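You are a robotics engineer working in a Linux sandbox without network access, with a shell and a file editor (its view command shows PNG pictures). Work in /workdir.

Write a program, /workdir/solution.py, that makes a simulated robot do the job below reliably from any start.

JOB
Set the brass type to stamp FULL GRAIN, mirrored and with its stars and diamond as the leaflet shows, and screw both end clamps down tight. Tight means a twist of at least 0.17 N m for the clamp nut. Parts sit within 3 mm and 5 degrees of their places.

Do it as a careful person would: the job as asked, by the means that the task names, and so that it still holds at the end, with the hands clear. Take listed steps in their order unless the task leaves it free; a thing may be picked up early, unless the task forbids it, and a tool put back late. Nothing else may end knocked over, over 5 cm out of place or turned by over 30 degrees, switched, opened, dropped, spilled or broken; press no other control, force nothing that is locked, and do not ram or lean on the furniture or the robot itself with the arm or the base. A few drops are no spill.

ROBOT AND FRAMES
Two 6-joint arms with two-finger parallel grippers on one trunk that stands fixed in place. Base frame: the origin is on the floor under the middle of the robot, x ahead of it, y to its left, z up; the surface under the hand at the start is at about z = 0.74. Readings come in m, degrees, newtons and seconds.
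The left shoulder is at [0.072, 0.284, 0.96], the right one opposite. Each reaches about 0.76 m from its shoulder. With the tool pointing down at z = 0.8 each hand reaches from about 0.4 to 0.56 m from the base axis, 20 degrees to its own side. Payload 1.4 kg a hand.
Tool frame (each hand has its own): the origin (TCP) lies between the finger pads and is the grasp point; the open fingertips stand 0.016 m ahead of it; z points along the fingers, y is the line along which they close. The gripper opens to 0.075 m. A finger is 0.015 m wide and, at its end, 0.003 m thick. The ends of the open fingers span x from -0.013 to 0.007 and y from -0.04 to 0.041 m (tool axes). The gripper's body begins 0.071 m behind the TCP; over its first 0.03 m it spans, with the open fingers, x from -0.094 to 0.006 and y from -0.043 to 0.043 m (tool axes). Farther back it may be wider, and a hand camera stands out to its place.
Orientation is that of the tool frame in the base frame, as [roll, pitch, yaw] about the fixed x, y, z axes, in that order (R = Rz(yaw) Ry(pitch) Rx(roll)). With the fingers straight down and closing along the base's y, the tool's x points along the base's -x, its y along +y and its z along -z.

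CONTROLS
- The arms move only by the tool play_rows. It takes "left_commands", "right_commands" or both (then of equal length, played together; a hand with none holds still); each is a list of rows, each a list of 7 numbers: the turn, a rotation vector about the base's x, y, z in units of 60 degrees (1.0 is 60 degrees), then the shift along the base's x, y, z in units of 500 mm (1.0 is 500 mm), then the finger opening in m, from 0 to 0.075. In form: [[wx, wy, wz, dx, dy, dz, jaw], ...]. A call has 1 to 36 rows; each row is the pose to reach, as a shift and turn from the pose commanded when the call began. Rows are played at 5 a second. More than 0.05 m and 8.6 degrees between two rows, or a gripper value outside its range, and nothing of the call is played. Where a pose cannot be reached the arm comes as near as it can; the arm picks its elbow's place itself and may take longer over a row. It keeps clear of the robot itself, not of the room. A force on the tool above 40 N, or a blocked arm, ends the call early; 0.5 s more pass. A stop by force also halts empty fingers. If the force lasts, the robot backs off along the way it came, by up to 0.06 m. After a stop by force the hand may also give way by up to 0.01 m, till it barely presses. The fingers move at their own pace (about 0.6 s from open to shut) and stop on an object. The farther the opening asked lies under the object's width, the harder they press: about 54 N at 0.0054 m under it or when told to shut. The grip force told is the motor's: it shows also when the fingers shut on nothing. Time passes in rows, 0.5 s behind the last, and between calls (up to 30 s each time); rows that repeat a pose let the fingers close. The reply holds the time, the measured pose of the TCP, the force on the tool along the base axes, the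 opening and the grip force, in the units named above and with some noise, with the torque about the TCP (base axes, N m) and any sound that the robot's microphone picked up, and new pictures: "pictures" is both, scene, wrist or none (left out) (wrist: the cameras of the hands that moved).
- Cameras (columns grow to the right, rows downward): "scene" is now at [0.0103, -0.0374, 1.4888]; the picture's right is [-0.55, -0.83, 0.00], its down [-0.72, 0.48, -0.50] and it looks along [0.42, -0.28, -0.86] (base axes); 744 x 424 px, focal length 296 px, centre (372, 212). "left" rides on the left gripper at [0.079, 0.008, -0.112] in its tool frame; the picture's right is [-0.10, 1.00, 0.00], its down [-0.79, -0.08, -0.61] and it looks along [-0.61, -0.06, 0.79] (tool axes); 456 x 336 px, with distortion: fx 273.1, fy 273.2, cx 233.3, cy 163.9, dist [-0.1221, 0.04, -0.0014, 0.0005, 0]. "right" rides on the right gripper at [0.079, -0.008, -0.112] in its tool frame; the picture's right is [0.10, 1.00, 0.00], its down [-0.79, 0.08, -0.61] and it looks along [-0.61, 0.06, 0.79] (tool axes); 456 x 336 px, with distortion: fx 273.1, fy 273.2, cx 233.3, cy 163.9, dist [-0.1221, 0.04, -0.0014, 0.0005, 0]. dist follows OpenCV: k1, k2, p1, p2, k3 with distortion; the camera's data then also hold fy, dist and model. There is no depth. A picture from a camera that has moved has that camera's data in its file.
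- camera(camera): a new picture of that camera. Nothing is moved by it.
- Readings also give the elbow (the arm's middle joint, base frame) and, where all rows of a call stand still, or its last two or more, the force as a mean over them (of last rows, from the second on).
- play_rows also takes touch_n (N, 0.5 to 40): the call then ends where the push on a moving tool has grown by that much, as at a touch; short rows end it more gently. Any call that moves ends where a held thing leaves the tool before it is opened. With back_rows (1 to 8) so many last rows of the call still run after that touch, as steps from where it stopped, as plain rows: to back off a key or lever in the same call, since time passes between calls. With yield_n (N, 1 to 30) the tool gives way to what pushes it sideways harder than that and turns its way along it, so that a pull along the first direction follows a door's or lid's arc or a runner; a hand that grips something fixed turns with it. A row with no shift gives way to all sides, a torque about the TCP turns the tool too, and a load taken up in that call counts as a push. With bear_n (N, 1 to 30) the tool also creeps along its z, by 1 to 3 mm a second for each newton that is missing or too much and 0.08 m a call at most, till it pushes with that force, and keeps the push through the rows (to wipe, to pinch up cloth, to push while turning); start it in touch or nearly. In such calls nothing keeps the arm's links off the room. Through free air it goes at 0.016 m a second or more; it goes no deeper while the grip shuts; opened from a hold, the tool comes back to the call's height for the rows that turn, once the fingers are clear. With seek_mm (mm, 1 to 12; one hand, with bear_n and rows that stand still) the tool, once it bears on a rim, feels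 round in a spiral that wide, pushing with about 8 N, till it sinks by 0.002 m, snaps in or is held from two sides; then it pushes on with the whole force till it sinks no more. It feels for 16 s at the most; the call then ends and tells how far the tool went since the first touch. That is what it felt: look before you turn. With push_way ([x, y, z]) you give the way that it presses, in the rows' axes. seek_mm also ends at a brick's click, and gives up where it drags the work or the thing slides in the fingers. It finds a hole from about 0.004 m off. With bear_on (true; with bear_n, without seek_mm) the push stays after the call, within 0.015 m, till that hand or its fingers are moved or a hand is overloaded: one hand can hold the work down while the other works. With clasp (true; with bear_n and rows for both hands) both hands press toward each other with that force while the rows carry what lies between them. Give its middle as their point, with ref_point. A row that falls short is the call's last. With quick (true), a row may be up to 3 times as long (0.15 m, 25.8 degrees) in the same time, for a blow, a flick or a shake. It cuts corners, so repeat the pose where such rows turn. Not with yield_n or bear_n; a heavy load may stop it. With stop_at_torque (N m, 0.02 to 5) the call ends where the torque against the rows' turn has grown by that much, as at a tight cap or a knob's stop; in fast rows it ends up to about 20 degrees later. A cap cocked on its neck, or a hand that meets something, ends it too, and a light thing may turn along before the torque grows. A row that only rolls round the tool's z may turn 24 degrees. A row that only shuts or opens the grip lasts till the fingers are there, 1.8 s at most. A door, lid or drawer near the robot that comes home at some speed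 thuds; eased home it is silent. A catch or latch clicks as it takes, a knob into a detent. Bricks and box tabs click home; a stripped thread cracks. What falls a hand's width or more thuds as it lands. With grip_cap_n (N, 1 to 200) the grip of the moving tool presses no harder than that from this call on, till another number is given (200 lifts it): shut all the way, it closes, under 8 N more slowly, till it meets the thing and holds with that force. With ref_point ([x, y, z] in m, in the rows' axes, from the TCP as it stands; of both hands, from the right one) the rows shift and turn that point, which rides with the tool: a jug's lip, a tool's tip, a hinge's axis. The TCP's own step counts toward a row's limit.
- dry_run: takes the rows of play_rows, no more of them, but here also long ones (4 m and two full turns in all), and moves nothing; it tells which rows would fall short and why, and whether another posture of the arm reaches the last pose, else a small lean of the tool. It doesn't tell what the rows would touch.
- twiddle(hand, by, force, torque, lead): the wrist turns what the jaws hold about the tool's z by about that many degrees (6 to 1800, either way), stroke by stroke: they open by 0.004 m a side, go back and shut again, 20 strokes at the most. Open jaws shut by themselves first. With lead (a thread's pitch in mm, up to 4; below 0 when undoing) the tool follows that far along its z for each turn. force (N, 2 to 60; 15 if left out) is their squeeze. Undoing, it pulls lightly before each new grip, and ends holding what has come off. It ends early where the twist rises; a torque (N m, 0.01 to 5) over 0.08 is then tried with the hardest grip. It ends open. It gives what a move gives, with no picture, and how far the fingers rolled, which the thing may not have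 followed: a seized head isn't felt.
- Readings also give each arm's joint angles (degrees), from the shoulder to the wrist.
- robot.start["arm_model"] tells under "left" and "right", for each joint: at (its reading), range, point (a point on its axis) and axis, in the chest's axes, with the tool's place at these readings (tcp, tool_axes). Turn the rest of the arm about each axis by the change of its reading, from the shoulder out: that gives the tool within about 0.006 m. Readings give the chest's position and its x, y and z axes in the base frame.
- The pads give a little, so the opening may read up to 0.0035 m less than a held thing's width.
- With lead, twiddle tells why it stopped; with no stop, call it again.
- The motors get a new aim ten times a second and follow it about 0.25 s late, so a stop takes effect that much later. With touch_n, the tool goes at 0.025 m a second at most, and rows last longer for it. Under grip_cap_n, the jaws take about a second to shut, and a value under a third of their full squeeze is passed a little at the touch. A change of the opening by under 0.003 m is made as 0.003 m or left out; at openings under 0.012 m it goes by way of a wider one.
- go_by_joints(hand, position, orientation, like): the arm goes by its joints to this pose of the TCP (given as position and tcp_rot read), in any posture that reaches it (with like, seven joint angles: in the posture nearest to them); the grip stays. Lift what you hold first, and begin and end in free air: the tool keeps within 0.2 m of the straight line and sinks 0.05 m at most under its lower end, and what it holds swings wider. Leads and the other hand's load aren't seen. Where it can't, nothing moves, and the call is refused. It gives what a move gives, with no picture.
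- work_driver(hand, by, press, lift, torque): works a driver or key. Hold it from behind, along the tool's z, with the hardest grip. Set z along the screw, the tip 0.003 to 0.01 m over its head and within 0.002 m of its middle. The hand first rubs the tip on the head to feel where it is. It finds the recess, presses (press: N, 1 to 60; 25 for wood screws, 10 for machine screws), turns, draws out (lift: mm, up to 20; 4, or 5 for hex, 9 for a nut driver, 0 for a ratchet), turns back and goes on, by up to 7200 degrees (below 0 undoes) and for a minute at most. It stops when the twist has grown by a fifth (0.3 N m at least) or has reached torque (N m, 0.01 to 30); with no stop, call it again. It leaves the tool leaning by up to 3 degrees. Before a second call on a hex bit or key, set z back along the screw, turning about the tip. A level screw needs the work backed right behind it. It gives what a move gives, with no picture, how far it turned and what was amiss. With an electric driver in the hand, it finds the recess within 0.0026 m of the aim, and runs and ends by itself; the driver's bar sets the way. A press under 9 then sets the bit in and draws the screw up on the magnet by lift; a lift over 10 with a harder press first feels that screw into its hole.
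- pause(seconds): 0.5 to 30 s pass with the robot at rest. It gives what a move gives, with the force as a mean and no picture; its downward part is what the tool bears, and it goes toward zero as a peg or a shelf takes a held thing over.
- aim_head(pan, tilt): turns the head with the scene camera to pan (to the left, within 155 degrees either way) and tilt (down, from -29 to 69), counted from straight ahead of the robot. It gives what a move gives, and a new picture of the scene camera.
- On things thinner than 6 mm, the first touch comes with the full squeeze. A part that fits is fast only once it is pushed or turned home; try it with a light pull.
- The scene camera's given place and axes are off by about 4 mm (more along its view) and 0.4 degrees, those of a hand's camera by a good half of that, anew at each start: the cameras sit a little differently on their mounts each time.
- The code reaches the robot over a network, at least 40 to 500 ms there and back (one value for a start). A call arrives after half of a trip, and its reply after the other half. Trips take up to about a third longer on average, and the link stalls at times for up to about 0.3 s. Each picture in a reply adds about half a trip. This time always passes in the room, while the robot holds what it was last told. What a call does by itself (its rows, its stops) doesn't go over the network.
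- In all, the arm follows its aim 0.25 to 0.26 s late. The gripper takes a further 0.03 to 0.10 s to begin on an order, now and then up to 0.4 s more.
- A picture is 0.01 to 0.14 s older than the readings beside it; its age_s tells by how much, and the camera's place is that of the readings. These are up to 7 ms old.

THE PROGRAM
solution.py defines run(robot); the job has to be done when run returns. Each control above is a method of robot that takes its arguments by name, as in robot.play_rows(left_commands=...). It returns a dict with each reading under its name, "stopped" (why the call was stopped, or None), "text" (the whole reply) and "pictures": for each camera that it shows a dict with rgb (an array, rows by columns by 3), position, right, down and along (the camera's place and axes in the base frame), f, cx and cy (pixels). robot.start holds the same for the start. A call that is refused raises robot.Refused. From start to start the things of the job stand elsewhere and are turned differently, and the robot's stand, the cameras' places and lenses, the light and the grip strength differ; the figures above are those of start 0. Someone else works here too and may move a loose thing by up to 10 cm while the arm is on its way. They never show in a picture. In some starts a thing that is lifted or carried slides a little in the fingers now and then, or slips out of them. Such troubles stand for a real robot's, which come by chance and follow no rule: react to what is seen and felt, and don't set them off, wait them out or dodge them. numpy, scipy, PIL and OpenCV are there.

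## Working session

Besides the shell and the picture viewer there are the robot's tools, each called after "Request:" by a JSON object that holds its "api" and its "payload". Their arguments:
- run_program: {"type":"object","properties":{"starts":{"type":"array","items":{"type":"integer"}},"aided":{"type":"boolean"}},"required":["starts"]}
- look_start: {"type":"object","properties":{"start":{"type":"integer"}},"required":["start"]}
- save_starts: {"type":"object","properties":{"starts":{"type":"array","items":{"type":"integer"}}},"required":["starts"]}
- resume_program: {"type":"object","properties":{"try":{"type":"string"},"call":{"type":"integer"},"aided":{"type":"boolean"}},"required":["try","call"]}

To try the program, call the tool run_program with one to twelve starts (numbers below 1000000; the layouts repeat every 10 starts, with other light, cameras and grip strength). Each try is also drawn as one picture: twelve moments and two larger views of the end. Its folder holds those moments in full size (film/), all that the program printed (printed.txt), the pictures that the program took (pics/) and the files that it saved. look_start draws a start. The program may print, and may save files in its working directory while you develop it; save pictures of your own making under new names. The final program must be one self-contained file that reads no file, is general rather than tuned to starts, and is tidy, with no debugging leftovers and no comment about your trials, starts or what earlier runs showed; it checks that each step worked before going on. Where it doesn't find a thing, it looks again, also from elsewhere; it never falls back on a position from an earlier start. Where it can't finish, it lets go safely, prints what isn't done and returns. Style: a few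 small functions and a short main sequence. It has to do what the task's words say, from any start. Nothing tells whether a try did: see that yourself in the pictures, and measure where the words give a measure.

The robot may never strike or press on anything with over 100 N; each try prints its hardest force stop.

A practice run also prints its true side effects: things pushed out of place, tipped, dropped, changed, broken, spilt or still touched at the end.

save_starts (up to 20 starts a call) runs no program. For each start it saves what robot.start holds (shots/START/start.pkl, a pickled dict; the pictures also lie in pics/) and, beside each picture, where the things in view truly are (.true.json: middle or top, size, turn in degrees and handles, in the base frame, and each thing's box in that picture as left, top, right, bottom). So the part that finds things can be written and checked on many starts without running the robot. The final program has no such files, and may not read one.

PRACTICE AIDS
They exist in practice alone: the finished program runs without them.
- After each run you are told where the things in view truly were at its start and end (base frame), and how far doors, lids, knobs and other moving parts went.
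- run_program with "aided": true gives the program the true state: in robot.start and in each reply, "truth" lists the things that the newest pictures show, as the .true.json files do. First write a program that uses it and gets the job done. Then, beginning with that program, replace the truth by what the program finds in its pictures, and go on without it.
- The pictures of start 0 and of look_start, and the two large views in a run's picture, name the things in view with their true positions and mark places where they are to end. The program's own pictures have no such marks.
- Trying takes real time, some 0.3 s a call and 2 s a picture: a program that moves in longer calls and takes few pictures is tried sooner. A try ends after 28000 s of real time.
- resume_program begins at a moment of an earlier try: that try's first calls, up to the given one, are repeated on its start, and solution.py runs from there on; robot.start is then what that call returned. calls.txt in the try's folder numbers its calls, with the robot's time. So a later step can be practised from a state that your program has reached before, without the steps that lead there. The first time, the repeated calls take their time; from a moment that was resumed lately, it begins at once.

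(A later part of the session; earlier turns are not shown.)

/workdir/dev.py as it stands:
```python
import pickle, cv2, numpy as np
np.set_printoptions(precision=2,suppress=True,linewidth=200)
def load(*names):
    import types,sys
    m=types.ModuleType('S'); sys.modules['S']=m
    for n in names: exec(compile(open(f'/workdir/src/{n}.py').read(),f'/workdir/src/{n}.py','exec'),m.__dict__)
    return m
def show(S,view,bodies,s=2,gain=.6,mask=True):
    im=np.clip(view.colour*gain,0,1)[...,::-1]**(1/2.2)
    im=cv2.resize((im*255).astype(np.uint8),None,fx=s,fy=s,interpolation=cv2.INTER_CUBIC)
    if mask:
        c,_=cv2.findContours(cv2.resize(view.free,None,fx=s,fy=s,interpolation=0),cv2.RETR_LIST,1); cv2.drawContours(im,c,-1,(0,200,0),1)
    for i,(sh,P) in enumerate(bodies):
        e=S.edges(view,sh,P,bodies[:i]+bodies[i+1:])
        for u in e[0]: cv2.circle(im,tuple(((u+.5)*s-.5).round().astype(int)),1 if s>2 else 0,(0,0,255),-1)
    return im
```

```bash
cd /workdir && cat src/c_see.py src/d_arm.py
```

```text
# ---------------------------------------------------------------- estimation

class Belief:
    """Mean and covariance of everything that is estimated."""

    def __init__(self):
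        self.x, self.cov = np.zeros(0), np.zeros((0, 0))

    def add(self, sigma, mean=0.0):
        known = len(self.x)
        self.x = np.r_[self.x, np.zeros(len(sigma)) + mean]
        self.cov = np.pad(self.cov, (0, len(sigma)))
        self.cov[known:, known:] = np.diag(np.square(sigma))
        return np.arange(known, len(self.x))

    def forget(self, slots, keep, sigma):
        self.x[slots] *= keep
        self.cov[slots] *= keep
        self.cov[:, slots] *= keep
        self.cov[slots, slots] += (1 - keep ** 2) * np.square(sigma)

    def spread(self, function, slots):
        """For a pose that depends on these slots: its covariance, and the filter's gain for it."""
        centre = function(self.x)
        steps = np.eye(len(self.x))[slots] * 0.01
        slope = np.array([between(centre, function(self.x + step)) for step in steps]).T * 100
        cross = self.cov[:, slots] @ slope.T
        own = slope @ cross[slots] + np.diag(np.square([.08, .08, .2, .1, .1, .1]))
        return own, cross @ inv(own)


class Thing:
    """A thing that lies in the base frame, or rides in the tool frame of the arm that holds it."""

    def __init__(self, belief, name, place, sigma, shape=None):
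        self.belief, self.name, self.shape = belief, name, shape or SHAPES[name]
        self.seen, self.clarity = None, np.inf
        self.put(place, sigma)

    def put(self, place, sigma, arm=None):
        self.guess, self.slots, self.arm = place, self.belief.add(sigma), arm

    def at(self, x=None):
        return nudged(self.guess, (self.belief.x if x is None else x)[self.slots])


# ---------------------------------------------------------------- pictures

def sample(image, pixels):
    flat = np.float32(pixels).reshape(len(pixels), -1, 2)
    found = cv2.remap(image, flat, None, cv2.INTER_CUBIC, borderMode=cv2.BORDER_REPLICATE)
    return found.reshape(pixels.shape[:-1] + image.shape[2:])


def fill(image, outline, value, border=0):
    outline = np.int32(np.round(np.clip(outline, -3e4, 3e4) * 16))
    cv2.fillPoly(image, [outline], value, shift=4)
    if border:
        cv2.polylines(image, [outline], True, value, int(2 * border), shift=4)


class View:
    """A picture, in linear colours in which the table is white, with the pose of its camera."""

    def __init__(self, belief, picture, eye, slots, arm=None):
        self.belief, self.eye, self.slots, self.arm = belief, eye, slots, arm
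        self.focal = np.array([picture['f'], picture.get('fy', picture['f'])])
        self.centre, self.lens = np.array([picture['cx'], picture['cy']]), np.array(picture.get('dist', [0.0] * 5))
        self.colour = (np.float32(picture['rgb']) / 255) ** 2.2
        self.free = np.zeros(self.colour.shape[:2], np.uint8)
        self.free[4:-4, 4:-4] = 1

    def balance(self, pixels):
        """Scales the colours by those of the table, which most of these pixels show."""
        colours = sample(self.colour, pixels[self.shows(pixels)])
        light = colours.sum(1)
        self.colour /= np.median(colours[light >= np.percentile(light, 50)], 0)
        red, green, blue = np.moveaxis(cv2.GaussianBlur(self.colour, (0, 0), .6), -1, 0)
        tint = np.clip(9 * (blue - red) / (red + green + blue + .1), -1, 1)
        self.features = np.dstack([tint, tint ** 2 * np.clip(3 * green - 1.2, 0, 1.5)])

    def pixels(self, points):
        """Where points of the camera's frame show."""
        x, y = np.moveaxis(points[..., :2] / np.maximum(points[..., 2:], 1), -1, 0)
        k1, k2, p1, p2, _ = self.lens
        r2 = np.minimum(x * x + y * y, 2)
        gain = 1 + k1 * r2 + k2 * r2 * r2
        bent = x * gain + 2 * p1 * x * y + p2 * (r2 + 2 * x * x), y * gain + p1 * (r2 + 2 * y * y) + 2 * p2 * x * y
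        return np.stack(bent, -1) * self.focal + self.centre

    def rays(self, pixels):
        flat = cv2.undistortPoints(((pixels - self.centre) / self.focal).reshape(-1, 1, 2), np.eye(3), self.lens)
        return np.c_[flat[:, 0], np.ones(len(flat))]

    def ground(self, pixels, height):
        """Where these pixels lie in the base frame, at this height above the table."""
        eye = self.eye(self.belief.x)
        rays = self.rays(pixels) @ eye[:3, :3].T
        return eye[:3, 3] + rays * (TABLE_Z + height - eye[2, 3]) / np.minimum(rays[:, 2:], -.01)

    def clarity(self, point):
        """How many pixels a millimetre of a level face there takes up, at the least."""
        sight = self.eye(self.belief.x)[:3, 3] - point
        return self.focal[0] * sight[2] / (sight @ sight)

    def cover(self, bodies, border):
        """Which pixels the bodies (shape, pose) cover, with a border."""
        rows, columns = self.free.shape
        grid = np.mgrid[.5:columns:2, .5:rows:2].T
        mask = np.isfinite(cast(bodies, self.rays(grid))[0]).reshape(grid.shape[:2])
        return cv2.dilate(np.uint8(mask).repeat(2, 0).repeat(2, 1), np.ones((2 * border + 1,) * 2)) > 0

    def shows(self, pixels):
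        u, v = np.moveaxis(np.clip(pixels, 0, np.array(self.free.shape[::-1]) - 1).round().astype(int), -1, 0)
        return self.free[v, u] > 0

    def relative(self, thing, x):
        """The pose of a thing in the camera's frame."""
        return inv(self.arm.mount(x) if thing.arm else self.eye(x)) @ thing.at(x)

    def bodies(self, things, skip=None):
        """Shapes and poses of the things in the camera's frame."""
        back, mount = inv(self.eye(self.belief.x)), inv(self.arm.mount(self.belief.x)) if self.arm else None
        return [(thing.shape, (mount if thing.arm else back) @ thing.at())
                for thing in things if thing is not skip and thing.arm in (None, self.arm)]


def cast(bodies, rays):
    """Depth and stuff of the first of the bodies (shape, pose) that each ray of the camera meets."""
    depth, stuff, ways = np.full(len(rays), np.inf), np.full(len(rays), TABLE), unit(rays)
    for shape, place in bodies:
        middle = apply(place, shape.middle)
        near = np.flatnonzero(middle @ middle - np.maximum(ways @ middle, 0) ** 2 < shape.radius ** 2)
        if not len(near):
            continue
        hits = shape.hits(inv(place)[:3, 3], rays[near] @ place[:3, :3])
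        first = hits.min(1) < depth[near]
        depth[near[first]], stuff[near[first]] = hits.min(1)[first], shape.stuff[hits.argmin(1)[first]]
    return depth, stuff


def edges(view, shape, place, others):
    """The edges of a shape that show well: pixels, normals, colour weights and how they move with the pose."""
    turn, points = place[:3, :3].T, apply(place, shape.at)
    rim = ((shape.face1 @ turn) * points).sum(1) * ((shape.face2 @ turn) * points).sum(1) < 0
    k = np.flatnonzero(rim & view.shows(view.pixels(points)) & (points[:, 2] > 30))
    points, out = points[k], unit(np.cross(shape.along[k] @ turn, points[k]))
    out *= np.sign((out * ((shape.face1[k] + shape.face2[k]) @ turn)).sum(1, keepdims=True))
    own = shape.hits(inv(place)[:3, 3], points @ turn.T)
    own[shape.owner[k, None] == np.arange(own.shape[1])] = np.inf
    clear = np.minimum(own.min(1), cast(others, points)[0]) > 1 - 0.7 / points[:, 2]
    depth, beyond = cast([(shape, place)] + others, points + out * points[:, 2:] * 2 / view.focal[0])
    weights = CONTRAST[shape.inner[k], np.where(shape.outer[k] < 0, beyond, shape.outer[k])]
    good = clear & (depth > 1 - 4 / points[:, 2]) & weights.any(1)
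    points, out, k = points[good], out[good], k[good]
    pixels = view.pixels(points)
    normals = unit(view.pixels(points + shape.along[k] @ turn * .01) - pixels)[:, ::-1] * (1, -1)
    normals *= np.sign(((view.pixels(points + out * .01) - pixels) * normals).sum(1, keepdims=True))
    moves = [np.eye(3)[i] if i < 3 else np.cross(np.radians(np.eye(3)[i - 3]), points - place[:3, 3]) for i in range(6)]
    return pixels, normals, weights[good], np.stack([view.pixels(points + m * .01) - pixels for m in moves], -1) * 100


def snap(view, pixels, normals, weights, reach):
    """How far along each normal the edge lies, and how strong it is."""
    steps = np.arange(-reach - 1, reach + 1.01, .5)
    line = pixels[:, None] + steps[:, None] * normals[:, None]
    aside = normals[:, None, ::-1] * (.6, -.6)
    profile = np.einsum('nsc,nc->ns', sample(view.colour, line + aside) + sample(view.colour, line - aside), weights)
    rise, steps = (profile[:, 4:] + profile[:, 3:-1] - profile[:, 1:-3] - profile[:, :-4]) / 6, steps[2:-2]
    peaks = np.where((rise[:, 1:-1] >= rise[:, :-2]) & (rise[:, 1:-1] >= rise[:, 2:]), rise[:, 1:-1], 0)
    rows, k = np.arange(len(rise)), (peaks * np.exp(-.5 * (steps[1:-1] / reach) ** 2)).argmax(1)
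    before, peak, after = (rise[rows, k + i] for i in range(3))
    return steps[k + 1] + np.clip((before - after) / np.minimum(before - 2 * peak + after, -1e-9), -1, 1) / 4, peaks[rows, k]


def rough_fit(view, found, prior):
    """The change of pose that puts the edges on contrast, by sampling ever more closely."""
    pixels, normals, weights, moves = (a[::max(1, len(a) // 120)] for a in found)
    mean, cov, chance = np.zeros(6), prior * 2, np.random.default_rng(0)
    for _ in range(9):
        width = np.sqrt(np.einsum('nik,kl,nil->n', moves, cov, moves).mean())
        if width < 1.5:
            break
        gap = np.clip(width / 3, 1.5, 6)
        soft = cv2.GaussianBlur(np.minimum(view.colour, 1.3), (0, 0), gap / 2)
        tries = chance.multivariate_normal(mean, cov, 500)
        spots = pixels + np.einsum('nik,mk->mni', moves, tries)
        rise = ((sample(soft, spots + gap * normals) - sample(soft, spots - gap * normals)) * weights).sum(2)
        score = np.where(view.shows(spots), np.tanh(rise * 3), .2).mean(1)
        best = tries[np.argsort(-score + .004 * ((tries @ inv(prior)) * tries).sum(1))[:25]]
        mean, cov = best.mean(0), np.cov(best.T) + cov * .1
    return mean


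def fit(view, shape, place, prior, others):
    """The change that fits a shape to the picture, its covariance and the share of edges that agree; None if hidden."""
    found = edges(view, shape, place, others)
    if len(found[0]) < 10:
        return None
    change, stiff = rough_fit(view, found, prior), np.pad(inv(prior), (0, 1))
    stiff[6, 6] = 0.3 ** -2  # The last unknown is how far light spills over dark edges.
    for reach in (4, 2.5, 2):
        pixels, normals, weights, moves = edges(view, shape, nudged(place, change), others)
        if len(pixels) < 10:
            return None
        offset, strength = snap(view, pixels, normals, weights, reach)
        slope = np.c_[np.einsum('nik,ni->nk', moves, normals), np.sign(weights.sum(1))]
        wanted, miss = offset + slope[:, :6] @ change, offset
        for scale in (reach / 2, reach / 3, reach / 4, reach / 4):
            trust = np.clip(strength / .05 - .5, 0, 1) / (1 + (miss / scale) ** 2) / (.12 * max(1, len(miss) / 30))
            cov = inv(stiff + (slope.T * trust) @ slope)
            solved = cov @ (slope.T * trust) @ wanted
            miss = wanted - slope @ solved
        change = solved[:6]
    return change, cov[:6, :6], np.mean((strength > .04) & (abs(miss) < 1))

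# ---------------------------------------------------------------- arms

SLACK = [.5, .5, .4, .12, .12, .12]  # What the error model leaves over at one pose.


def read_pose(reply, side):
    m = shift(*np.multiply(reply[side + '_position'], 1000))
    m[:3, :3] = Rotation.from_euler('xyz', reply[side + '_tcp_rot'], degrees=True).as_matrix()
    return m


def camera_pose(picture):
    m = shift(*np.multiply(picture['position'], 1000))
    m[:3, :3] = Rotation.from_matrix(np.c_[picture['right'], picture['down'], picture['along']]).as_matrix()
    return m


class ArmModel:
    """Tells where an arm's tool and camera truly are, given what its motors read."""

    def __init__(self, belief, side):
        self.belief, self.side, sign = belief, side, 1 if side == 'left' else -1
        self.root = shift(60, 300 * sign, 960)
        self.nominal_mount = shift(79.5, 7.8 * sign, -111.7) @ spin(2, 90 + 5.6 * sign) @ spin(0, -37.7)
        self.root_slots = belief.add([6, 6, 6, .6, .6, .6], [0, 0, 0, 0, -.75, 0])
        self.joint_slots = belief.add([2, 2, 2, 2.5, 3, 4])
        self.sag_slots = belief.add([0, .15, .2, .3, .5, 0], [0, 0, 0, .5, .8, 0])
        self.tool_slots = belief.add([.7, .7, .7, .3, .3, .3])
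        self.mount_slots = belief.add([2.2, 1.8, 2.5, .25, .25, .25])
        self.slack_slots = belief.add(SLACK)
        self.slots = np.arange(self.root_slots[0], self.slack_slots[-1] + 1)

    def loads(self, q):
        """The torques of the arm's own weight on its joints."""
        frames = chain(self.root, q)
        spots = [frame[..., :3, 3] for frame in frames]
        masses = [(1.3, (spots[1] + spots[2]) / 2), (1.0, (spots[2] + spots[3]) / 2), (.7, spots[4]),
                  (.8, (frames[6] @ shift(-40, 0, -80))[..., :3, 3])]
        torques = np.zeros_like(q)
        for k in range(1, 5):
            moment = sum(np.cross(at - spots[k], (0, 0, -.0098 * mass)) for mass, at in masses[k - 1:])
            torques[..., k] = (moment * frames[k][..., :3, AXES[k]]).sum(-1)
        return torques

    def truth(self, reading):
        """The true pose of the tool at this reading, as a function of the estimates."""
        q = joints(self.root, reading)
        loads = self.loads(q)

        def tool(x):
            bent = q + x[self.joint_slots] + x[self.sag_slots] * loads
            end = chain(nudged(self.root, x[self.root_slots]), bent)[-1] @ nudged(np.eye(4), x[self.tool_slots])
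            return nudged(end, x[self.slack_slots])
        return tool

    def angles(self, tool):
        """What the joints read when the tool truly is at one or many poses."""
        x = self.belief.x
        bent = joints(nudged(self.root, x[self.root_slots]), tool @ inv(nudged(np.eye(4), x[self.tool_slots])))
        q = bent - x[self.joint_slots]
        return q - x[self.sag_slots] * self.loads(q)

    def reading_for(self, tool):
        reading = chain(self.root, self.angles(tool))[-1]
        return reading @ inv(self.truth(reading)(self.belief.x)) @ tool

    def mount(self, x):
        return nudged(self.nominal_mount, x[self.mount_slots])

    def view(self, picture, opening):
        """The picture of the hand's camera, with the gripper masked out."""
        tool = self.truth(camera_pose(picture) @ inv(self.nominal_mount))
        view = View(self.belief, picture, lambda x: tool(x) @ self.mount(x), self.slots, self)
        view.free[view.cover([(fingers(opening), inv(self.mount(self.belief.x)))], 3)] = 0
        view.free[240:] = 0
        return view
```

```bash
cd /workdir && cat src/e_find.py src/f_bench.py
```

```text
# ---------------------------------------------------------------- finding things

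RESTING = [8, 8, .1, .05, .05, 8]  # How well a thing on the table is known when it is first noticed.


def locate(view, thing, others, needed=.55):
    """Fits a thing to the picture and updates the belief. Tells whether it is there, or None if it is hidden."""
    belief, slots = thing.belief, np.r_[view.slots, thing.slots]
    before = belief.x.copy()
    for _ in range(3):
        prior, gain = belief.spread(lambda x: view.relative(thing, x), slots)
        found = fit(view, thing.shape, view.relative(thing, belief.x), prior, view.bodies(others, thing))
        if found is None or found[2] < needed or found[0] @ inv(prior) @ found[0] > 40:
            belief.x = before
            return found and False
        change, cov, _ = found
        belief.x = belief.x + gain @ change
        if norm(change) < 6:
            break
    belief.cov = belief.cov - gain @ (prior - cov) @ gain.T
    return True


def paint(view, shape, place):
    """The features that a shape at this pose would show, and the pixel at which that patch begins."""
    solids = sorted(zip((apply(place, solid) for solid in shape.solids), shape.stuff), key=lambda s: -norm(s[0].mean(0)))
    outlines = [(cv2.convexHull(np.float32(view.pixels(points)))[:, 0], stuff) for points, stuff in solids]
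    outlines += [(view.pixels(apply(place, np.c_[outline, np.full(len(outline), z)])), stuff)
                 for outline, z, stuff, _ in shape.marks if place[:3, 2] @ place[:3, 3] + z < 0]
    corners = np.clip(np.vstack([outline for outline, _ in outlines]), -200, 900)
    low = np.floor(corners.min(0)) - 2
    size = np.int32(corners.max(0) - low + 4)[::-1]
    stuffs = np.zeros(size * 2, np.uint8)
    for outline, stuff in outlines:
        fill(stuffs, (outline - low) * 2 + .5, int(stuff))
    return cv2.GaussianBlur(LOOKS[stuffs], (0, 0), 2)[::2, ::2], low


def best_guesses(view, features, guesses, reach):
    """Slides each guess (name, pose on the table) to where it looks most like the picture; best first."""
    rated, pad, back = [], 300, inv(view.eye(view.belief.x))
    features = cv2.copyMakeBorder(features, pad, pad + 400, pad, pad + 400, cv2.BORDER_CONSTANT)
    for name, place in guesses:
        patch, low = paint(view, SHAPES[name], back @ place)
        u, v = np.int32(low) + pad - reach
        window = features[v:v + len(patch) + 2 * reach, u:u + patch.shape[1] + 2 * reach]
        match = cv2.matchTemplate(window, patch, cv2.TM_CCORR) - np.square(patch).sum() / 2
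        _, score, _, offset = cv2.minMaxLoc(match)
        rated.append((score, name, place, np.subtract(offset, reach)))
    for score, name, place, offset in sorted(rated, key=lambda guess: -guess[0]):
        middle = apply(place, SHAPES[name].middle)
        moved = view.ground(view.pixels(apply(back, middle[None])) + offset, middle[2] - TABLE_Z)[0]
        yield score, name, shift(*(moved - middle)) @ place


def blobs(view, features):
    """Patches that are warmer or cooler than the table: place, whether warm, and size in pixels."""
    eye = view.eye(view.belief.x)[:3, 3]
    for warm, mask in (True, features[..., 0] < -.8), (False, features[..., 0] > .45):
        _, _, stats, middles = cv2.connectedComponentsWithStats(cv2.morphologyEx(np.uint8(mask), cv2.MORPH_OPEN, np.ones((3, 3))))
        for (*_, width, height, area), point in zip(stats[1:], view.ground(middles, 15)[1:]):
            if 80 < area * (norm(point - eye) / view.focal[0]) ** 2 < 5000:
                yield point, warm, max(width, height)

# ---------------------------------------------------------------- the table

class Relief:
    """How high the things stand at each spot of the table, all widened by a margin."""

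    def __init__(self, things, margin, floor=0):
        self.height = np.full((3600, 2400), floor, np.uint8)
        for points in sorted((apply(thing.at(), solid) for thing in things if not thing.arm for solid in thing.shape.solids),
                             key=lambda points: points[:, 2].max()):
            top = int(np.clip(round(points[:, 2].max() - TABLE_Z), floor, 255))
            fill(self.height, cv2.convexHull(np.float32(self.cells(points))), top, 2 * margin)

    @staticmethod
    def cells(points):
        return (points[..., :2] + (200, 900)) * 2

    def room(self, poses, points):
        """For each pose of these points, how far they stay above everything."""
        points = apply(poses, points)
        cells = np.clip(self.cells(points) + .5, 0, (2399, 3599)).astype(int)
        return (points[..., 2] - TABLE_Z - self.height[cells[..., 1], cells[..., 0]]).min(-1)


class Bench:
    """The things that have been found, and the spots that are worth a look."""

    def __init__(self):
        self.belief, self.holder, self.hints = Belief(), None, []
        self.things = [Thing(self.belief, 'chest', shift(z=TABLE_Z), [0] * 6)]

    def named(self, name):
        return [thing for thing in self.things if thing.name == name]

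    def inside(self, points):
        """Whether points lie in the work area round the holder."""
        across, away = np.moveaxis(apply(inv(self.holder.at()), points)[..., :2], -1, 0)
        return (abs(across - 80) < 460) & (abs(away - 40) < 360)

    def unexplained(self, view, things):
        return view.features * (view.free & ~view.cover(view.bodies(things), 3))[..., None]

    def overview(self, picture):
        """Finds holder, board and leaflet in a picture of the scene camera, and notes where the parts seem to be."""
        slots, eye = self.belief.add([4, 4, 6, .4, .4, .4]), camera_pose(picture)
        view = View(self.belief, picture, lambda x: nudged(eye, x[slots]), slots)
        view.balance(view.pixels(apply(inv(eye), box(range(250, 650, 20), range(-400, 400, 20), [TABLE_Z]))))
        if not self.holder:
            self.holder = self.find_large(view, 'holder', shift(z=TABLE_Z), (380, 500), range(-420, 421, 140), range(-150, -29, 10))
            self.things.append(Thing(self.belief, 'surroundings', self.holder.at(), [0] * 6))
        for name, *ranges in ('board', (-270, 270), (-80, 40), (-10, 0, 10)), ('leaflet', (-60, 60), (180, 270), range(-10, 11, 5)):
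            if not self.named(name):
                self.find_large(view, name, self.holder.at(), *ranges)
        self.hints = [point for point, _, _ in blobs(view, self.unexplained(view, self.things)) if self.inside(point)]

    def find_large(self, view, name, frame, xs, ys, yaws):
        features = self.unexplained(view, self.things)
        if name == 'leaflet':
            features = np.minimum(abs(features), .6)
        guesses = [(name, frame @ shift(x, y) @ spin(2, yaw)) for x, y, yaw in box(xs, ys, yaws)]
        for _, _, place in itertools.islice(best_guesses(view, features - cv2.blur(features, (41, 41)), guesses, 25), 10):
            thing = Thing(self.belief, name, place, [15, 15, .1, .05, .05, 6])
            if locate(view, thing, self.things, .5):
                self.things.append(thing)
                return thing
        raise Trouble(f'the {name} is not to be seen')

    def visible(self, view, points, skip=None, within=330):
        """Which of these points a picture shows from close by."""
        points = apply(inv(view.eye(self.belief.x)), points)
        clear = cast(view.bodies(self.things, skip), points)[0] > .98
        return clear & view.shows(view.pixels(points)) & (norm(points, axis=1) < within)

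    def in_view(self, view, thing):
        """The share of a thing's upper edges that the picture shows."""
        points = apply(thing.at(), thing.shape.at)
        framed = view.shows(view.pixels(apply(inv(view.eye(self.belief.x)), points))).mean()
        return min(framed, self.visible(view, points[points[:, 2] >= np.median(points[:, 2])], thing).mean())

    def observe(self, view):
        """Brings all that is known up to date with a picture of a hand's camera."""
        pixels = np.mgrid[8:450:10, 8:240:10].T.reshape(-1, 2) * 1.0
        bare = np.isinf(cast(view.bodies(self.things), view.rays(pixels))[0]) & self.inside(view.ground(pixels, 0))
        view.balance(pixels[bare] if view.shows(pixels[bare]).sum() > 20 else pixels)
        eye, doubted = view.eye(self.belief.x)[:3, 3], []
        for thing in sorted(self.things, key=lambda thing: (thing.name != 'holder', norm(thing.at()[:3, 3] - eye))):
            thing.seen = None
            if thing.arm is view.arm or thing is self.holder or thing.name == 'board':
                thing.seen = locate(view, thing, self.things)
            elif thing.name in (*TYPES, *PARTS) and not thing.arm and (share := self.in_view(view, thing)) > .5:
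                thing.seen = locate(view, thing, self.things)
                if share > .9 and (not thing.seen or view.clarity(thing.at()[:3, 3]) > 1.15 * thing.clarity):
                    doubted.append(thing)
        self.discover(view, doubted)

    def discover(self, view, doubted):
        """Adds the parts that are new in a picture, and drops doubted ones that are plainly gone."""
        for thing in doubted:
            middle = view.pixels(apply(view.relative(thing, self.belief.x), thing.shape.at))
            if np.mean(sample(view.features, middle)[:, 0] * np.sign(LOOKS[thing.shape.stuff[0], 0])) < .1:
                self.things.remove(thing)
        tried = []
        while True:
            sure = [thing for thing in self.things if thing not in doubted]
            features = self.unexplained(view, sure)
            new = [blob for blob in blobs(view, features) if self.inside(blob[0])
                   and view.clarity(blob[0]) > .7 and all(norm(blob[0] - old) > 4 for old in tried)]
            if not new:
                return
            for point, warm, size in new:
                tried.append(point)
                part = self.identify(view, features, point, warm, size, sure)
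                if part:
                    self.things = [thing for thing in self.things if thing not in doubted
                                   or norm((thing.at() - part.at())[:2, 3]) > 15] + [part]
                    break

    def identify(self, view, features, point, warm, size, others):
        """The part that a patch shows, if any."""
        guesses = [(name, shift(*point[:2], TABLE_Z) @ spin(2, yaw)) for name in (TYPES if warm else ('clamp', 'nut'))
                   for yaw in range(0, PERIOD[name], 15)]
        back, fitted = inv(view.eye(self.belief.x)), []
        for _, name, place in itertools.islice(best_guesses(view, features, guesses, size // 3 + 2), 4):
            along = np.kron(np.eye(2), back[:3, :3])
            prior = along @ np.diag(np.square([1.5, 1.5, .7, .3, .3, 7])) @ along.T
            found = fit(view, SHAPES[name], back @ place, prior, view.bodies(others))
            if found and found[2] > .6:
                fitted.append((name, inv(back) @ nudged(back @ place, found[0])))
        for _, name, place in itertools.islice(best_guesses(view, features, fitted, 0), 1):
            part = Thing(self.belief, name, shift(*place[:2, 3], TABLE_Z) @ spin(2, heading(place)), RESTING)
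            if self.inside(place[:3, 3]) and self.in_view(view, part) > .9 and locate(view, part, others, .7):
                part.seen, part.clarity = True, view.clarity(point)
                return part
```

```bash
cd /workdir && cat src/g_move.py src/h_plan.py src/x_survey.py
```

```text
# ---------------------------------------------------------------- moving

class Arm(ArmModel):
    """Moves one arm; all poses are true poses of its tool."""

    def __init__(self, robot, bench, side):
        super().__init__(bench.belief, side)
        self.robot, self.bench, self.reply, self.jaw, self.held = robot, bench, robot.start, 75, None
        self.home = shift(230, 400 * np.sign(self.root[1, 3]), 990) @ spin(2, 30 * np.sign(self.root[1, 3])) @ DOWN
        self.parked = self.calibrated = False

    @property
    def reading(self):
        return read_pose(self.reply, self.side)

    @property
    def tool(self):
        return self.truth(self.reading)(self.belief.x)

    @property
    def opening(self):
        return self.reply[self.side + '_opening'] * 1000

    def note(self, reply):
        """Takes in the reply to a move, and tells why it was stopped, if it was."""
        before, self.reply, self.parked = self.reading, reply, False
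        moved = between(before, self.reading)
        self.belief.forget(self.slack_slots, np.exp(-(norm(moved[:3]) + 3 * norm(moved[3:])) / 30), SLACK)
        return reply['stopped']

    def play(self, readings, **options):
        """Goes through these readings."""
        for first in range(0, len(readings), 36):
            changes = [between(self.reading, reading) for reading in readings[first:first + 36]]
            rows = [np.r_[change[3:] / 60, change[:3] / 500, self.jaw / 1000].tolist() for change in changes]
            stopped = self.note(self.robot.play_rows(**{self.side + '_commands': rows}, **options))
            if stopped:
                return stopped

    def line(self, tool, step=30.0, **options):
        change = between(self.reading, self.reading_for(tool))
        rows = int(max(norm(change[:3]) / step, norm(change[3:]) / 6)) + 1
        return self.play([nudged(self.reading, change * (k + 1) / rows) for k in range(rows)], **options)

    def settle(self, tool, within=.7, tries=4):
        """Goes straight to a pose, and makes up for what the soft joints leave over."""
        for _ in range(tries):
            error = between(self.tool, tool)
            if norm(error[:3]) < within and norm(error[3:]) < within:
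                break
            if self.line(tool, 15):
                raise Trouble('the hand was stopped')

    def grip(self, jaw):
        self.jaw = min(jaw, 75)
        self.play([self.reading] * 2)

    def outline(self):
        """Points all over the hand and what it holds."""
        points = hand_points(self.opening, max(self.opening, self.jaw))
        return np.vstack([points, apply(self.held.at(), self.held.shape.corners)]) if self.held else points

    def travel(self, tool):
        """Goes up, over by the joints, and down, as low as is clear of everything."""
        relief, points = Relief(self.bench.things, 20, 34), self.outline()
        for height, via in itertools.product(range(0, 250, 15), ([], [self.home])):
            ends = [shift(z=max(0, TABLE_Z + height - end[2, 3])) @ end for end in (self.tool, tool)]
            corners = self.angles(np.array([ends[0], *via, ends[1]]))
            way = np.vstack([np.linspace(a, b, int(abs(b - a).max() / 2) + 2) for a, b in zip(corners, corners[1:])])
            readings = chain(self.root, way)[-1]
            poses = np.array([self.truth(reading)(self.belief.x) for reading in readings])
            if leeway(corners).min() > -8 and relief.room(poses, points).min() > 12:
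                break
        else:
            raise Trouble('there is no clear way')
        lift = [nudged(self.reading, between(self.reading, readings[0]) * k / 6) for k in range(1, 7)]
        stopped = norm(between(self.reading, readings[0])[:3]) > 5 and self.play(spaced([self.reading, *lift]))
        if stopped or self.play(spaced([self.reading, *readings])) or ends[1][2, 3] > tool[2, 3] + 1 and self.line(tool):
            raise Trouble('the hand was stopped on its way')

    def park(self):
        if not self.parked:
            self.travel(self.home)
            self.parked = True

    def look(self):
        view = self.view(self.robot.camera(camera=self.side)['pictures'][self.side], self.opening)
        self.bench.observe(view)
        return view

    def measure_mount(self, picture):
        """Learns where the camera sits from the outline of the fingers."""
        view, tips = self.view(picture, self.opening), Thing(self.belief, 'fingers', np.eye(4), [0] * 6, fingers(self.opening))
        view.balance(np.mgrid[10:440:10, 10:230:10].T.reshape(-1, 2) * 1.0)
        view.free[60:200, 4:-4], view.free[200:], tips.arm = 1, 0, self
        return locate(view, tips, [], .4)

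    def vantages(self, point, distance):
        """Poses, best first, from which the camera has a clear view of a point."""
        tilts, yaws = box(range(-24, 37, 12), range(0, 360, 15), [0]).T[:2]
        aim = apply(self.nominal_mount, unit(np.array([0, -.28, 1])) * distance)
        tools = shift(*point) @ spin(2, yaws) @ spin(1, -tilts) @ DOWN @ shift(*-aim)
        q = self.angles(tools)
        merit = np.minimum(leeway(q), 15) - abs(tilts + 12) / 3 - abs(q - joints(self.root, self.reading)).max(1) / 15
        usable = (leeway(q) > 5) & (Relief(self.bench.things, 25, 34).room(tools, hand_points(75, 75)) > 16)
        bodies = [(thing.shape, shift(*-point) @ thing.at()) for thing in self.bench.things if thing.name in ('board', 'leaflet', 'chest')]
        usable &= cast(bodies, (tools @ self.nominal_mount)[:, :3, 3] - point)[0] > 1
        return [tools[k] for k in np.argsort(-merit) if usable[k]]


def spaced(readings):
    """Leaves out the readings that aren't needed to keep the rows short enough."""
    kept = readings[:1]
    for this, following in zip(readings[1:], readings[2:]):
        change = between(kept[-1], following)
        if norm(change[:3]) > 42 or norm(change[3:]) > 7.5:
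            kept.append(this)
    return kept[1:] + readings[-1:]

# ---------------------------------------------------------------- planning grasps

Grasp = namedtuple('Grasp', 'merit arm hold width')  # The hold is the pose of the tool in the frame of the part.
JAW_ROOM = 11  # How much wider than a part the fingers open round it.
YAWS, PITCHES = box(range(0, 360, 15), range(0, 360, 4), [0]).T[:2]  # All the ways to turn the hand to a part.
TURNS = spin(2, YAWS) @ spin(1, PITCHES) @ DOWN


@functools.cache
def holds(name, way):
    """The holds with the hand turned one way, how well the pads cover the part in each, and its width between them."""
    shape = SHAPES[name]
    frame = shift(*shape.solids[0].mean(0)) @ spin(2, YAWS[way])
    width = round(np.ptp(apply(inv(frame), shape.solids[0])[:, 1]))
    turn, face = spin(1, PITCHES[way]) @ DOWN, box(np.arange(-12.5, 13), [0], np.arange(-14.5, 15))
    offsets, cover = box(np.arange(-14, 22.), [0], np.arange(-22, 6, 1.5)), []
    for side in 1, -1:
        touched = face[shape.distance(apply(frame, face + (0, side * (width / 2 - 1.2), 0))) < 0]
        x, _, z = np.moveaxis(apply(inv(turn), touched) - offsets[:, None], -1, 0)
        area = ((x < PAD_FRONT - .5) & (z < TIP - .5) & (z > -11) & (x > PAD_BACK + .5 + .92 * (z - TIP))).sum(1)
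        cover.append(area / np.clip(.45 * len(touched), 1, 80))
    tools = np.tile(frame @ turn, (len(offsets), 1, 1))
    tools[:, :3, 3] = apply(frame @ turn, offsets)
    tips = apply(tools, box((PAD_BACK, PAD_FRONT), (-width / 2 - 4, width / 2 + 4), [TIP]))
    cover = np.min(cover, 0) * (shape.distance(tips.reshape(-1, 3)).reshape(-1, 4).min(1) > 2.5)
    return tools[cover > .4], cover[cover > .4], width


class Station:
    """A pose at which a part is taken or put, and how well each way to hold it works there."""

    def __init__(self, arms, name, place, reliefs, allowed=True):
        self.name, self.place, self.reliefs, self.known = name, place, reliefs, {}
        tools = place @ shift(*SHAPES[name].solids[0].mean(0)) @ TURNS @ shift(z=-11)
        usable = (tools[:, 2, 2] < -.58) & (abs(tools[:, 2, 1]) < .1) & allowed
        self.ease = np.full((len(arms), len(TURNS)), -99.0)
        for ease, arm in zip(self.ease, arms):
            least = np.minimum(*(leeway(arm.angles(shift(z=up) @ tools[usable])) for up in (0, 40)))
            ease[usable] = np.where(least > 0, np.minimum(least / 20, .6) - tools[usable, 2, 2] - 1.6 - .1 * arm.parked, -99)

    def room(self, way):
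        """What it costs each hold of this way that the hand comes close to things."""
        if way not in self.known:
            tools, _, width = holds(self.name, way)
            tools, points = self.place @ tools, hand_points(width - 1, width + JAW_ROOM)
            cost = np.full(len(tools), -99.0)
            free = np.flatnonzero(self.reliefs[0].room(tools, points[::7]) > 2.5)
            free = free[self.reliefs[0].room(tools[free], points) > 2.5]
            cost[free] = -.3 * (self.reliefs[1].room(tools[free], points) < 3.5)
            self.known[way] = cost
        return self.known[way]


def best_grasp(arms, one, other, least=-2.0):
    """The best grasp that works at two stations, if it has more than the least merit."""
    bounds = np.minimum(one.ease, other.ease) + 1.1 - .5 * (YAWS % 90 > 0) * (one.name != 'nut')
    found = None
    for k, way in zip(*np.unravel_index(np.argsort(-bounds, None), bounds.shape)):
        if bounds[k, way] < least + .02:
            break
        tools, cover, width = holds(one.name, way)
        merit = bounds[k, way] - 1.1 + np.minimum(cover, .9 + np.minimum(cover, 2) / 10)
        for station in one, other:
            if merit.max(initial=-99) > least:
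                merit = merit + station.room(way)
        if merit.max(initial=-99) > least:
            least = merit.max()
            found = Grasp(least, arms[k], tools[merit.argmax()], width)
    return found


def free_spots(bench, others):
    """Spots of the table with room round them, those in front of the holder first."""
    spots = box(range(-200, 301, 25), range(-200, 126, 25), [0])
    spots = apply(bench.holder.at(), spots[np.argsort(norm(spots - (30, -110, 0), axis=1))])
    relief, chosen = Relief(others, 40), []
    for x, y, _ in spots:
        if relief.room(shift(x, y, TABLE_Z), np.zeros((1, 3))) == 0 and all(norm(spot - (x, y)) > 60 for spot in chosen):
            chosen.append(np.array([x, y]))
    return chosen[:8]


def plan(bench, arms, part, goals):
    """The grasp with which to move a part next, and where to: to one of its goals or, for a new grasp, to a free spot."""
    others = [thing for thing in bench.things if thing is not part]
    loose, close = ([Relief(others, margin) for margin in margins] for margins in ((2.5, 6), (.6, 2)))
    here = Station(arms, part.name, part.at(), loose)
    square = (PITCHES == 0) if part.name == 'nut' else (YAWS % 180 == 0)
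    ends = [Station(arms, part.name, goal, close, square) for goal in goals]
    least, choice = -2, None
    for end in ends:
        if grasp := best_grasp(arms, here, end, least):
            least, choice = grasp.merit, (grasp, end.place, True)
    least += .35
    for spot in free_spots(bench, others):
        for yaw in range(0, PERIOD[part.name], 15):
            stage = Station(arms, part.name, shift(*spot, TABLE_Z) @ spin(2, yaw), loose)
            first = best_grasp(arms, here, stage, least)
            for second in filter(None, (first and best_grasp(arms, end, stage, least) for end in ends)):
                if min(first.merit, second.merit) > least:
                    least, choice = min(first.merit, second.merit) + .05, (first, stage.place, False)
        if least > .7:
            break
    if not choice:
        raise Trouble(f'no hand can move the {part.name} to its place')
    return choice

class Job:
    def __init__(self, robot):
        self.robot, self.bench = robot, Bench()
        self.arms = [Arm(robot, self.bench, side) for side in ('right', 'left')]

    def use(self, arm):
        for other in self.arms:
            if other is not arm:
                other.park()
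        return arm

    def prepare(self):
        for arm in self.arms:
            arm.measure_mount(self.robot.start['pictures'][arm.side])
            arm.park()
        self.bench.overview(self.robot.camera(camera='scene')['pictures']['scene'])
        for arm in self.arms[::-1]:
            self.calibrate(arm)

    def calibrate(self, arm):
        """Looks at the holder from postures that differ as much as they can."""
        postures = []
        for distance in 310, 250, 220, 200:
            tools = arm.vantages(apply(self.bench.holder.at(), np.array([0, 0, 30])), distance)
            if not tools:
                break
            q = arm.angles(np.array(tools))
            k = np.min([norm(q - old, axis=1) for old in postures], 0).argmax() if postures else 0
            self.use(arm).travel(tools[k])
            arm.look()
            postures.append(q[k])
            arm.calibrated |= bool(self.bench.holder.seen)

    def search(self, done, spots):
        """Looks at one spot after the other till enough has been found."""
        while spots and not done():
            spot = spots.pop(0)
            for arm in sorted((arm for arm in self.arms if arm.calibrated), key=lambda arm: arm.parked):
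                tools = arm.vantages(spot, 200) or arm.vantages(spot, 260)
                if tools:
                    self.use(arm).travel(tools[0])
                    view = arm.look()
                    if spots:
                        around = np.array(spots)[:, None] + box((-20, 20), (-20, 20), [10])
                        seen = self.bench.visible(view, around.reshape(-1, 3), within=290).reshape(len(spots), -1).all(1)
                        spots = [spot for spot, known in zip(spots, seen) if not known]
                    break


def run(robot):
    job = Job(robot)
    job.prepare()
    bench = job.bench
    hints = sorted(bench.hints, key=lambda p: p[1])
    done = lambda: all(len(bench.named(name)) >= PARTS.count(name) for name in PARTS)
    grid = apply(bench.holder.at(), box(range(-320, 461, 60), range(-240, 301, 60), [15]))
    job.search(done, hints + list(grid)[:0])
    print('done', done())
    report(job)
```

```bash
cd /workdir && cat src/z_dev.py replay.py t10.py t16.py t18.py; ls runs shots ds | head -80
```

```text
# ================================================================ development harness
import pickle, time, traceback, os, sys
np.set_printoptions(precision=2, suppress=True, linewidth=200)
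DEV = dict(truth={}, n=0, calls=0, log=None, last=None, out='.', pics=True)
def log(*a):
    DEV['log'].write(f"[{DEV['calls']}] " + ' '.join(map(str, a)) + '\n'); DEV['log'].flush()
def tname(n):
    return {'end clamp': 'clamp', 'clamp nut': 'nut', 'star type': 'star', 'diamond type': 'diamond'}.get(n, n[7].upper() if n.startswith('letter') else n)
def truth_pose(t):
    return shift(t['centre'][0] * 1000, t['centre'][1] * 1000, t['foot_top_z'][0] * 1000) @ spin(2, t['yaw'])
class Recorder:
    def __init__(s, robot, old=()):
        s.robot, s.calls, s.old, s.Refused = robot, [], list(old), getattr(robot, 'Refused', RuntimeError)
        s.start = s.old.pop(0)[2] if s.old else robot.start
        s.calls.append(('start', {}, dict(s.start)))
    def __getattr__(s, name):
        def f(**k):
            DEV['calls'] += 1
            if s.old:
                n, k0, r = s.old.pop(0)
                if n != name: raise SystemExit(f'replay mismatch {n} {name} at {DEV["calls"]}')
            elif s.robot is None: raise SystemExit('end of replay')
            else: r = dict(getattr(s.robot, name)(**k))
            s.calls.append((name, k, r))
            if r.get('truth'): DEV['last'] = r['truth']
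            if r.get('stopped'): log('  STOPPED', name, r['stopped'])
            return r
        return f
def overlay(view, things, s=2):
    im = np.clip(view.colour * .6, 0, 1)[:250, :, ::-1] ** (1 / 2.2)
    im = cv2.resize((im * 255).astype(np.uint8), None, fx=s, fy=s, interpolation=cv2.INTER_CUBIC)
    for t in things:
        if t.arm not in (None, view.arm) or t.name in ('chest', 'surroundings'): continue
        P = view.relative(t, t.belief.x)
        for u in edges(view, t.shape, P, view.bodies(things, t))[0]:
            cv2.circle(im, tuple(((u + .5) * s - .5).round().astype(int)), 0, (0, 255, 0) if t.seen else (0, 0, 255), -1)
        m = apply(P, t.shape.middle)
        if m[2] > 30 and t.shape.radius < 40: cv2.putText(im, t.name, tuple(np.int32(view.pixels(m[None])[0] * s + (14, -14))), 0, .5, (255, 0, 0) if t.seen else (0, 0, 255), 1)
    cv2.putText(im, str(DEV['calls']), (4, 16), 0, .6, (0, 0, 255), 2)
    return im
def versus(thing, truths):
    c = [(norm(d[:2]), d) for t in truths or () if tname(t['name']) == thing.name and not thing.arm for d in [between(truth_pose(t), thing.at())]]
    if not c: return ''
    d = min(c, key=lambda c: c[0])[1]; p = PERIOD[thing.name]
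    return f"({d[0]:.1f},{d[1]:.1f},{(d[5] + p / 2) % p - p / 2:.0f})"
_observe = Bench.observe
def observe(self, view):
    t0, old = time.process_time(), list(self.things)
    _observe(self, view)
    log('look', view.arm.side, f'{time.process_time() - t0:.1f}s', ' '.join(('+' if t not in old else '') + t.name + ('*' if t.arm else '') + ('' if t.seen else '?') + versus(t, DEV['last']) for t in self.things if t.seen is not None),
        *['-' + t.name for t in old if t not in self.things])
    if DEV['pics']: cv2.imwrite(f"{DEV['out']}/o{DEV['calls']:04d}.jpg", overlay(view, self.things))
Bench.observe = observe
def report(job):
    H = job.bench.holder.at()
    for t in job.bench.things: log(t.name, six(inv(H) @ t.at()))
    for a in job.arms: log(a.side, a.belief.x[a.slots])
_run = run
def run(robot, old=()):
    DEV['log'] = open(DEV['out'] + '/out.txt', 'w')
    rec = Recorder(robot, old)
    try: _run(rec)
    except Exception: log(traceback.format_exc()); print(traceback.format_exc()[-400:])
    finally:
        if robot is not None: pickle.dump(rec.calls, open('calls.pkl', 'wb'))
import sys,pickle,os,types
os.makedirs('/workdir/rp',exist_ok=True); os.system('rm -f /workdir/rp/*')
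m=types.ModuleType('S'); sys.modules['S']=m; exec(compile(open('/workdir/solution.py').read(),'/workdir/solution.py','exec'),m.__dict__)
m.DEV['out']='/workdir/rp'
m.run(None,pickle.load(open(f'/workdir/runs/{sys.argv[1]}/calls.pkl','rb')))
from dev import *
from mont import mont
import time
S=load('a_base','b_shapes','c_see','d_arm','e_find'); globals().update({k:v for k,v in vars(S).items() if k[0]!='_'})
out=[]; hp=pickle.load(open('hp.pkl','rb'))
def pics():
    for s in (0,1,3,4,7,8):
        L=pickle.load(open(f'runs/011_start{s}/log.pkl','rb')) if s!=4 else None
        if L: yield s,L[0]['pictures']['scene']
    for s in (2,4,5,6,9): yield s,pickle.load(open(f'runs/008_start{s}/log.pkl','rb'))[0]['pictures']['scene']
for s,p in pics():
    t0=time.time()
    b=Belief(); sl=b.add([4,4,6,.4,.4,.4]); C=camera_pose(p)
    v=View(b,p,lambda x:nudged(C,x[sl]),sl); v.balance(v.pixels(apply(inv(C),np.array([(x,y,740.) for x in range(250,650,20) for y in range(-400,300,20)]))))
    things=[Thing(b,'chest',shift(0,0,TABLE_Z),[0]*6)]
    def find(name,places,sig):
        f=v.features*(1-v.cover(v.bodies(things),2))[...,None]
        if name=='leaflet': f=np.minimum(abs(f),.6)
        f=f-cv2.blur(f,(41,41))
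        for k,(sc,n,P) in zip(range(12),best_guesses(v,f,[(name,P) for P in places],25)):
            t=Thing(b,name,P,sig)
            if locate(v,t,things,.5): things.append(t); name=='leaflet' and print(s,name,k,round(sc,1),six(t.at()) if name=='holder' else six(inv(things[1].at())@t.at())); return t.at()
        print(s,name,'not found')
    H=find('holder',[shift(x,y,740)@spin(2,a) for x in (380,500) for y in range(-420,421,140) for a in range(-150,-29,10)],[15,15,.1,.05,.05,6])
    if H is not None:
        find('board',[H@shift(x,y)@spin(2,a) for x in (-270,270) for y in (-80,40) for a in (-10,0,10)],[15,15,.1,.05,.05,6])
        find('leaflet',[H@shift(x,y)@spin(2,a) for x in (-60,60) for y in (180,270) for a in (-10,-5,0,5,10)],[15,15,.1,.05,.05,6])
    im=show(S,v,v.bodies(things[1:]),2,mask=False)
    for P,w,sz in blobs(v,v.features*(1-v.cover(v.bodies(things),2))[...,None]):
        cv2.circle(im,tuple(np.int32(v.pixels(apply(inv(v.eye(b.x)),P[None]))[0]*2)),12,(0,255,255) if w else (255,0,0),1)
    cv2.polylines(im,[np.int32(2*v.pixels(apply(v.bodies(things)[-1][1]@spin(0,-32),np.array([(-212,0,0),(212,0,0),(212,0,312),(-212,0,312.)]))))],True,(0,0,255),3)
    out.append(im[:500,300:1200])
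mont(out,'v/a.png',4,.45)
from dev import *
import json,glob,time,sys
S=load('a_base','b_shapes','c_see','d_arm','e_find','f_bench','g_move','h_plan'); globals().update({k:v for k,v in vars(S).items() if k[0]!='_'})
def tname(n): return {'end clamp': 'clamp', 'clamp nut': 'nut', 'star type': 'star', 'diamond type': 'diamond'}.get(n, n[7].upper() if n.startswith('letter') else n)
HP={0:(430,-308,-135),1:(468,29,-90),2:(471,-19,-90),3:(521,33,-90),4:(396,-272,-135),5:(470,29,-90),6:(472,34,-90),7:(480,34,-90),8:(472,35,-90),9:(480,32,-90)}
BD={0:(245,30,0),4:(258,10,2),7:(287,50,0)}
LF={0:(17,240,-1),1:(0,232,4),2:(0,234,-3),3:(-43,254,.6),4:(-68,234,3),5:(65,214,7.6),6:(6,217,-1.5),7:(26,219,1),8:(7,245,-1.4),9:(60,227,2)}
def world(s):
    B=Bench(); H=shift(*HP[s][:2],740)@spin(2,HP[s][2]); add=lambda n,P:B.things.append(Thing(B.belief,n,P,[0]*6))
    add('holder',H); B.holder=B.things[-1]; add('surroundings',H)
    for n,p in(('board',BD.get(s,(245,30,0))),('leaflet',LF[s])): add(n,H@shift(*p[:2])@spin(2,p[2]))
    T={}
    for r in pickle.load(open(f'runs/008_start{s}/log.pkl','rb')):
        for t in r.get('truth') or (): T[t['name'],tuple(t['centre'])]=t
    for t in T.values():
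        if t['foot_top_z'][0]<.745 and tname(t['name']) in SHAPES: add(tname(t['name']),shift(t['centre'][0]*1000,t['centre'][1]*1000,740)@spin(2,t['yaw']))
    class R: start=pickle.load(open(f'shots/{s}/start.pkl','rb'))
    return B,[Arm(R,B,h) for h in('right','left')]
def tilt(T): return round(np.degrees(np.arctan2(-T[2,0],-T[2,2])))
if __name__=='__main__':
  for s in range(10):
    B,arms=world(s); t0=time.time(); o=[]
    for t in B.things[5:]:
        others=[x for x in B.things if x is not t]
        g=best(grasps(arms,t.name,[(t.at(),(Relief(others,2.5),Relief(others,6)))]))
        if g.merit<1.35: o.append(f"{t.name}{np.int32(t.at()[:2,3])}:{g.merit:.2f}"+(f"/{g.arm.side[0]}{tilt(t.at()@g.hold)}" if g.arm else ''))
    print(s,len(B.things)-5,f'{time.time()-t0:.0f}s',*o)
from t16 import *
from multiprocessing import Pool
cv2.setNumThreads(1)
def one(s):
    B,arms=world(s); H=B.holder.at(); o=[]; T0=time.time(); u=77.5
    jobs=[]
    for n in TEXT: w=TYPES[n][0]; jobs.append((n,H@shift(u-w/2,0,FLOOR))); u-=w
    jobs+=[('clamp',H@spin(2,a)@shift(STUD-HOLE+.7,0,BASE_TOP)) for a in(0,180)]+[('nut',H@spin(2,a)@shift(STUD,0,BASE_TOP+FOOT+8)) for a in(0,180)]
    done=[]
    for n,G in jobs:
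        t=[x for x in B.named(n) if x not in done][0]; txt=n+':'
        for k in range(3):
            try: g,P,fin=plan(B,arms,t,[G@spin(2,a) for a in range(0,360,PERIOD[n])])
            except Trouble: txt+='FAIL'; break
            sk=(heading(g.hold@DOWN@spin(2,90))+45)%90-45
            txt+=f"{g.arm.side[0]}{tilt(P@g.hold)}"+(f"s{sk:.0f}" if abs(sk)>1 and n!='nut' else '')+f"({g.merit:.1f})"; t.put(P,[0]*6)
            if fin: break
        t.put(G,[0]*6); done.append(t); o.append(txt)
    return f'{s} {time.time()-T0:.0f}s '+' '.join(o)
if __name__=='__main__':
    for r in Pool(2).imap(one,[int(a) for a in sys.argv[1:]] or range(10)): print(r,flush=True)
ds:
012_start0.pkl
012_start3.pkl
013_start3.pkl
013_start4.pkl
013_start6.pkl

runs:
002_start1
003_start5
004_start5
005_start12
005_start27
005_start5
007_start5
008_start0
008_start1
008_start2
008_start3
008_start4
008_start5
008_start6
008_start7
008_start8
008_start9
009_start5
010_start5
011_start0
011_start1
011_start3
011_start4
011_start7
011_start8
012_start0
012_start3
013_start3
013_start4
013_start6

shots:
0
1
1009
110
2
221
3
332
4
443
5
554
6
665
7
776
8
887
9
998
```

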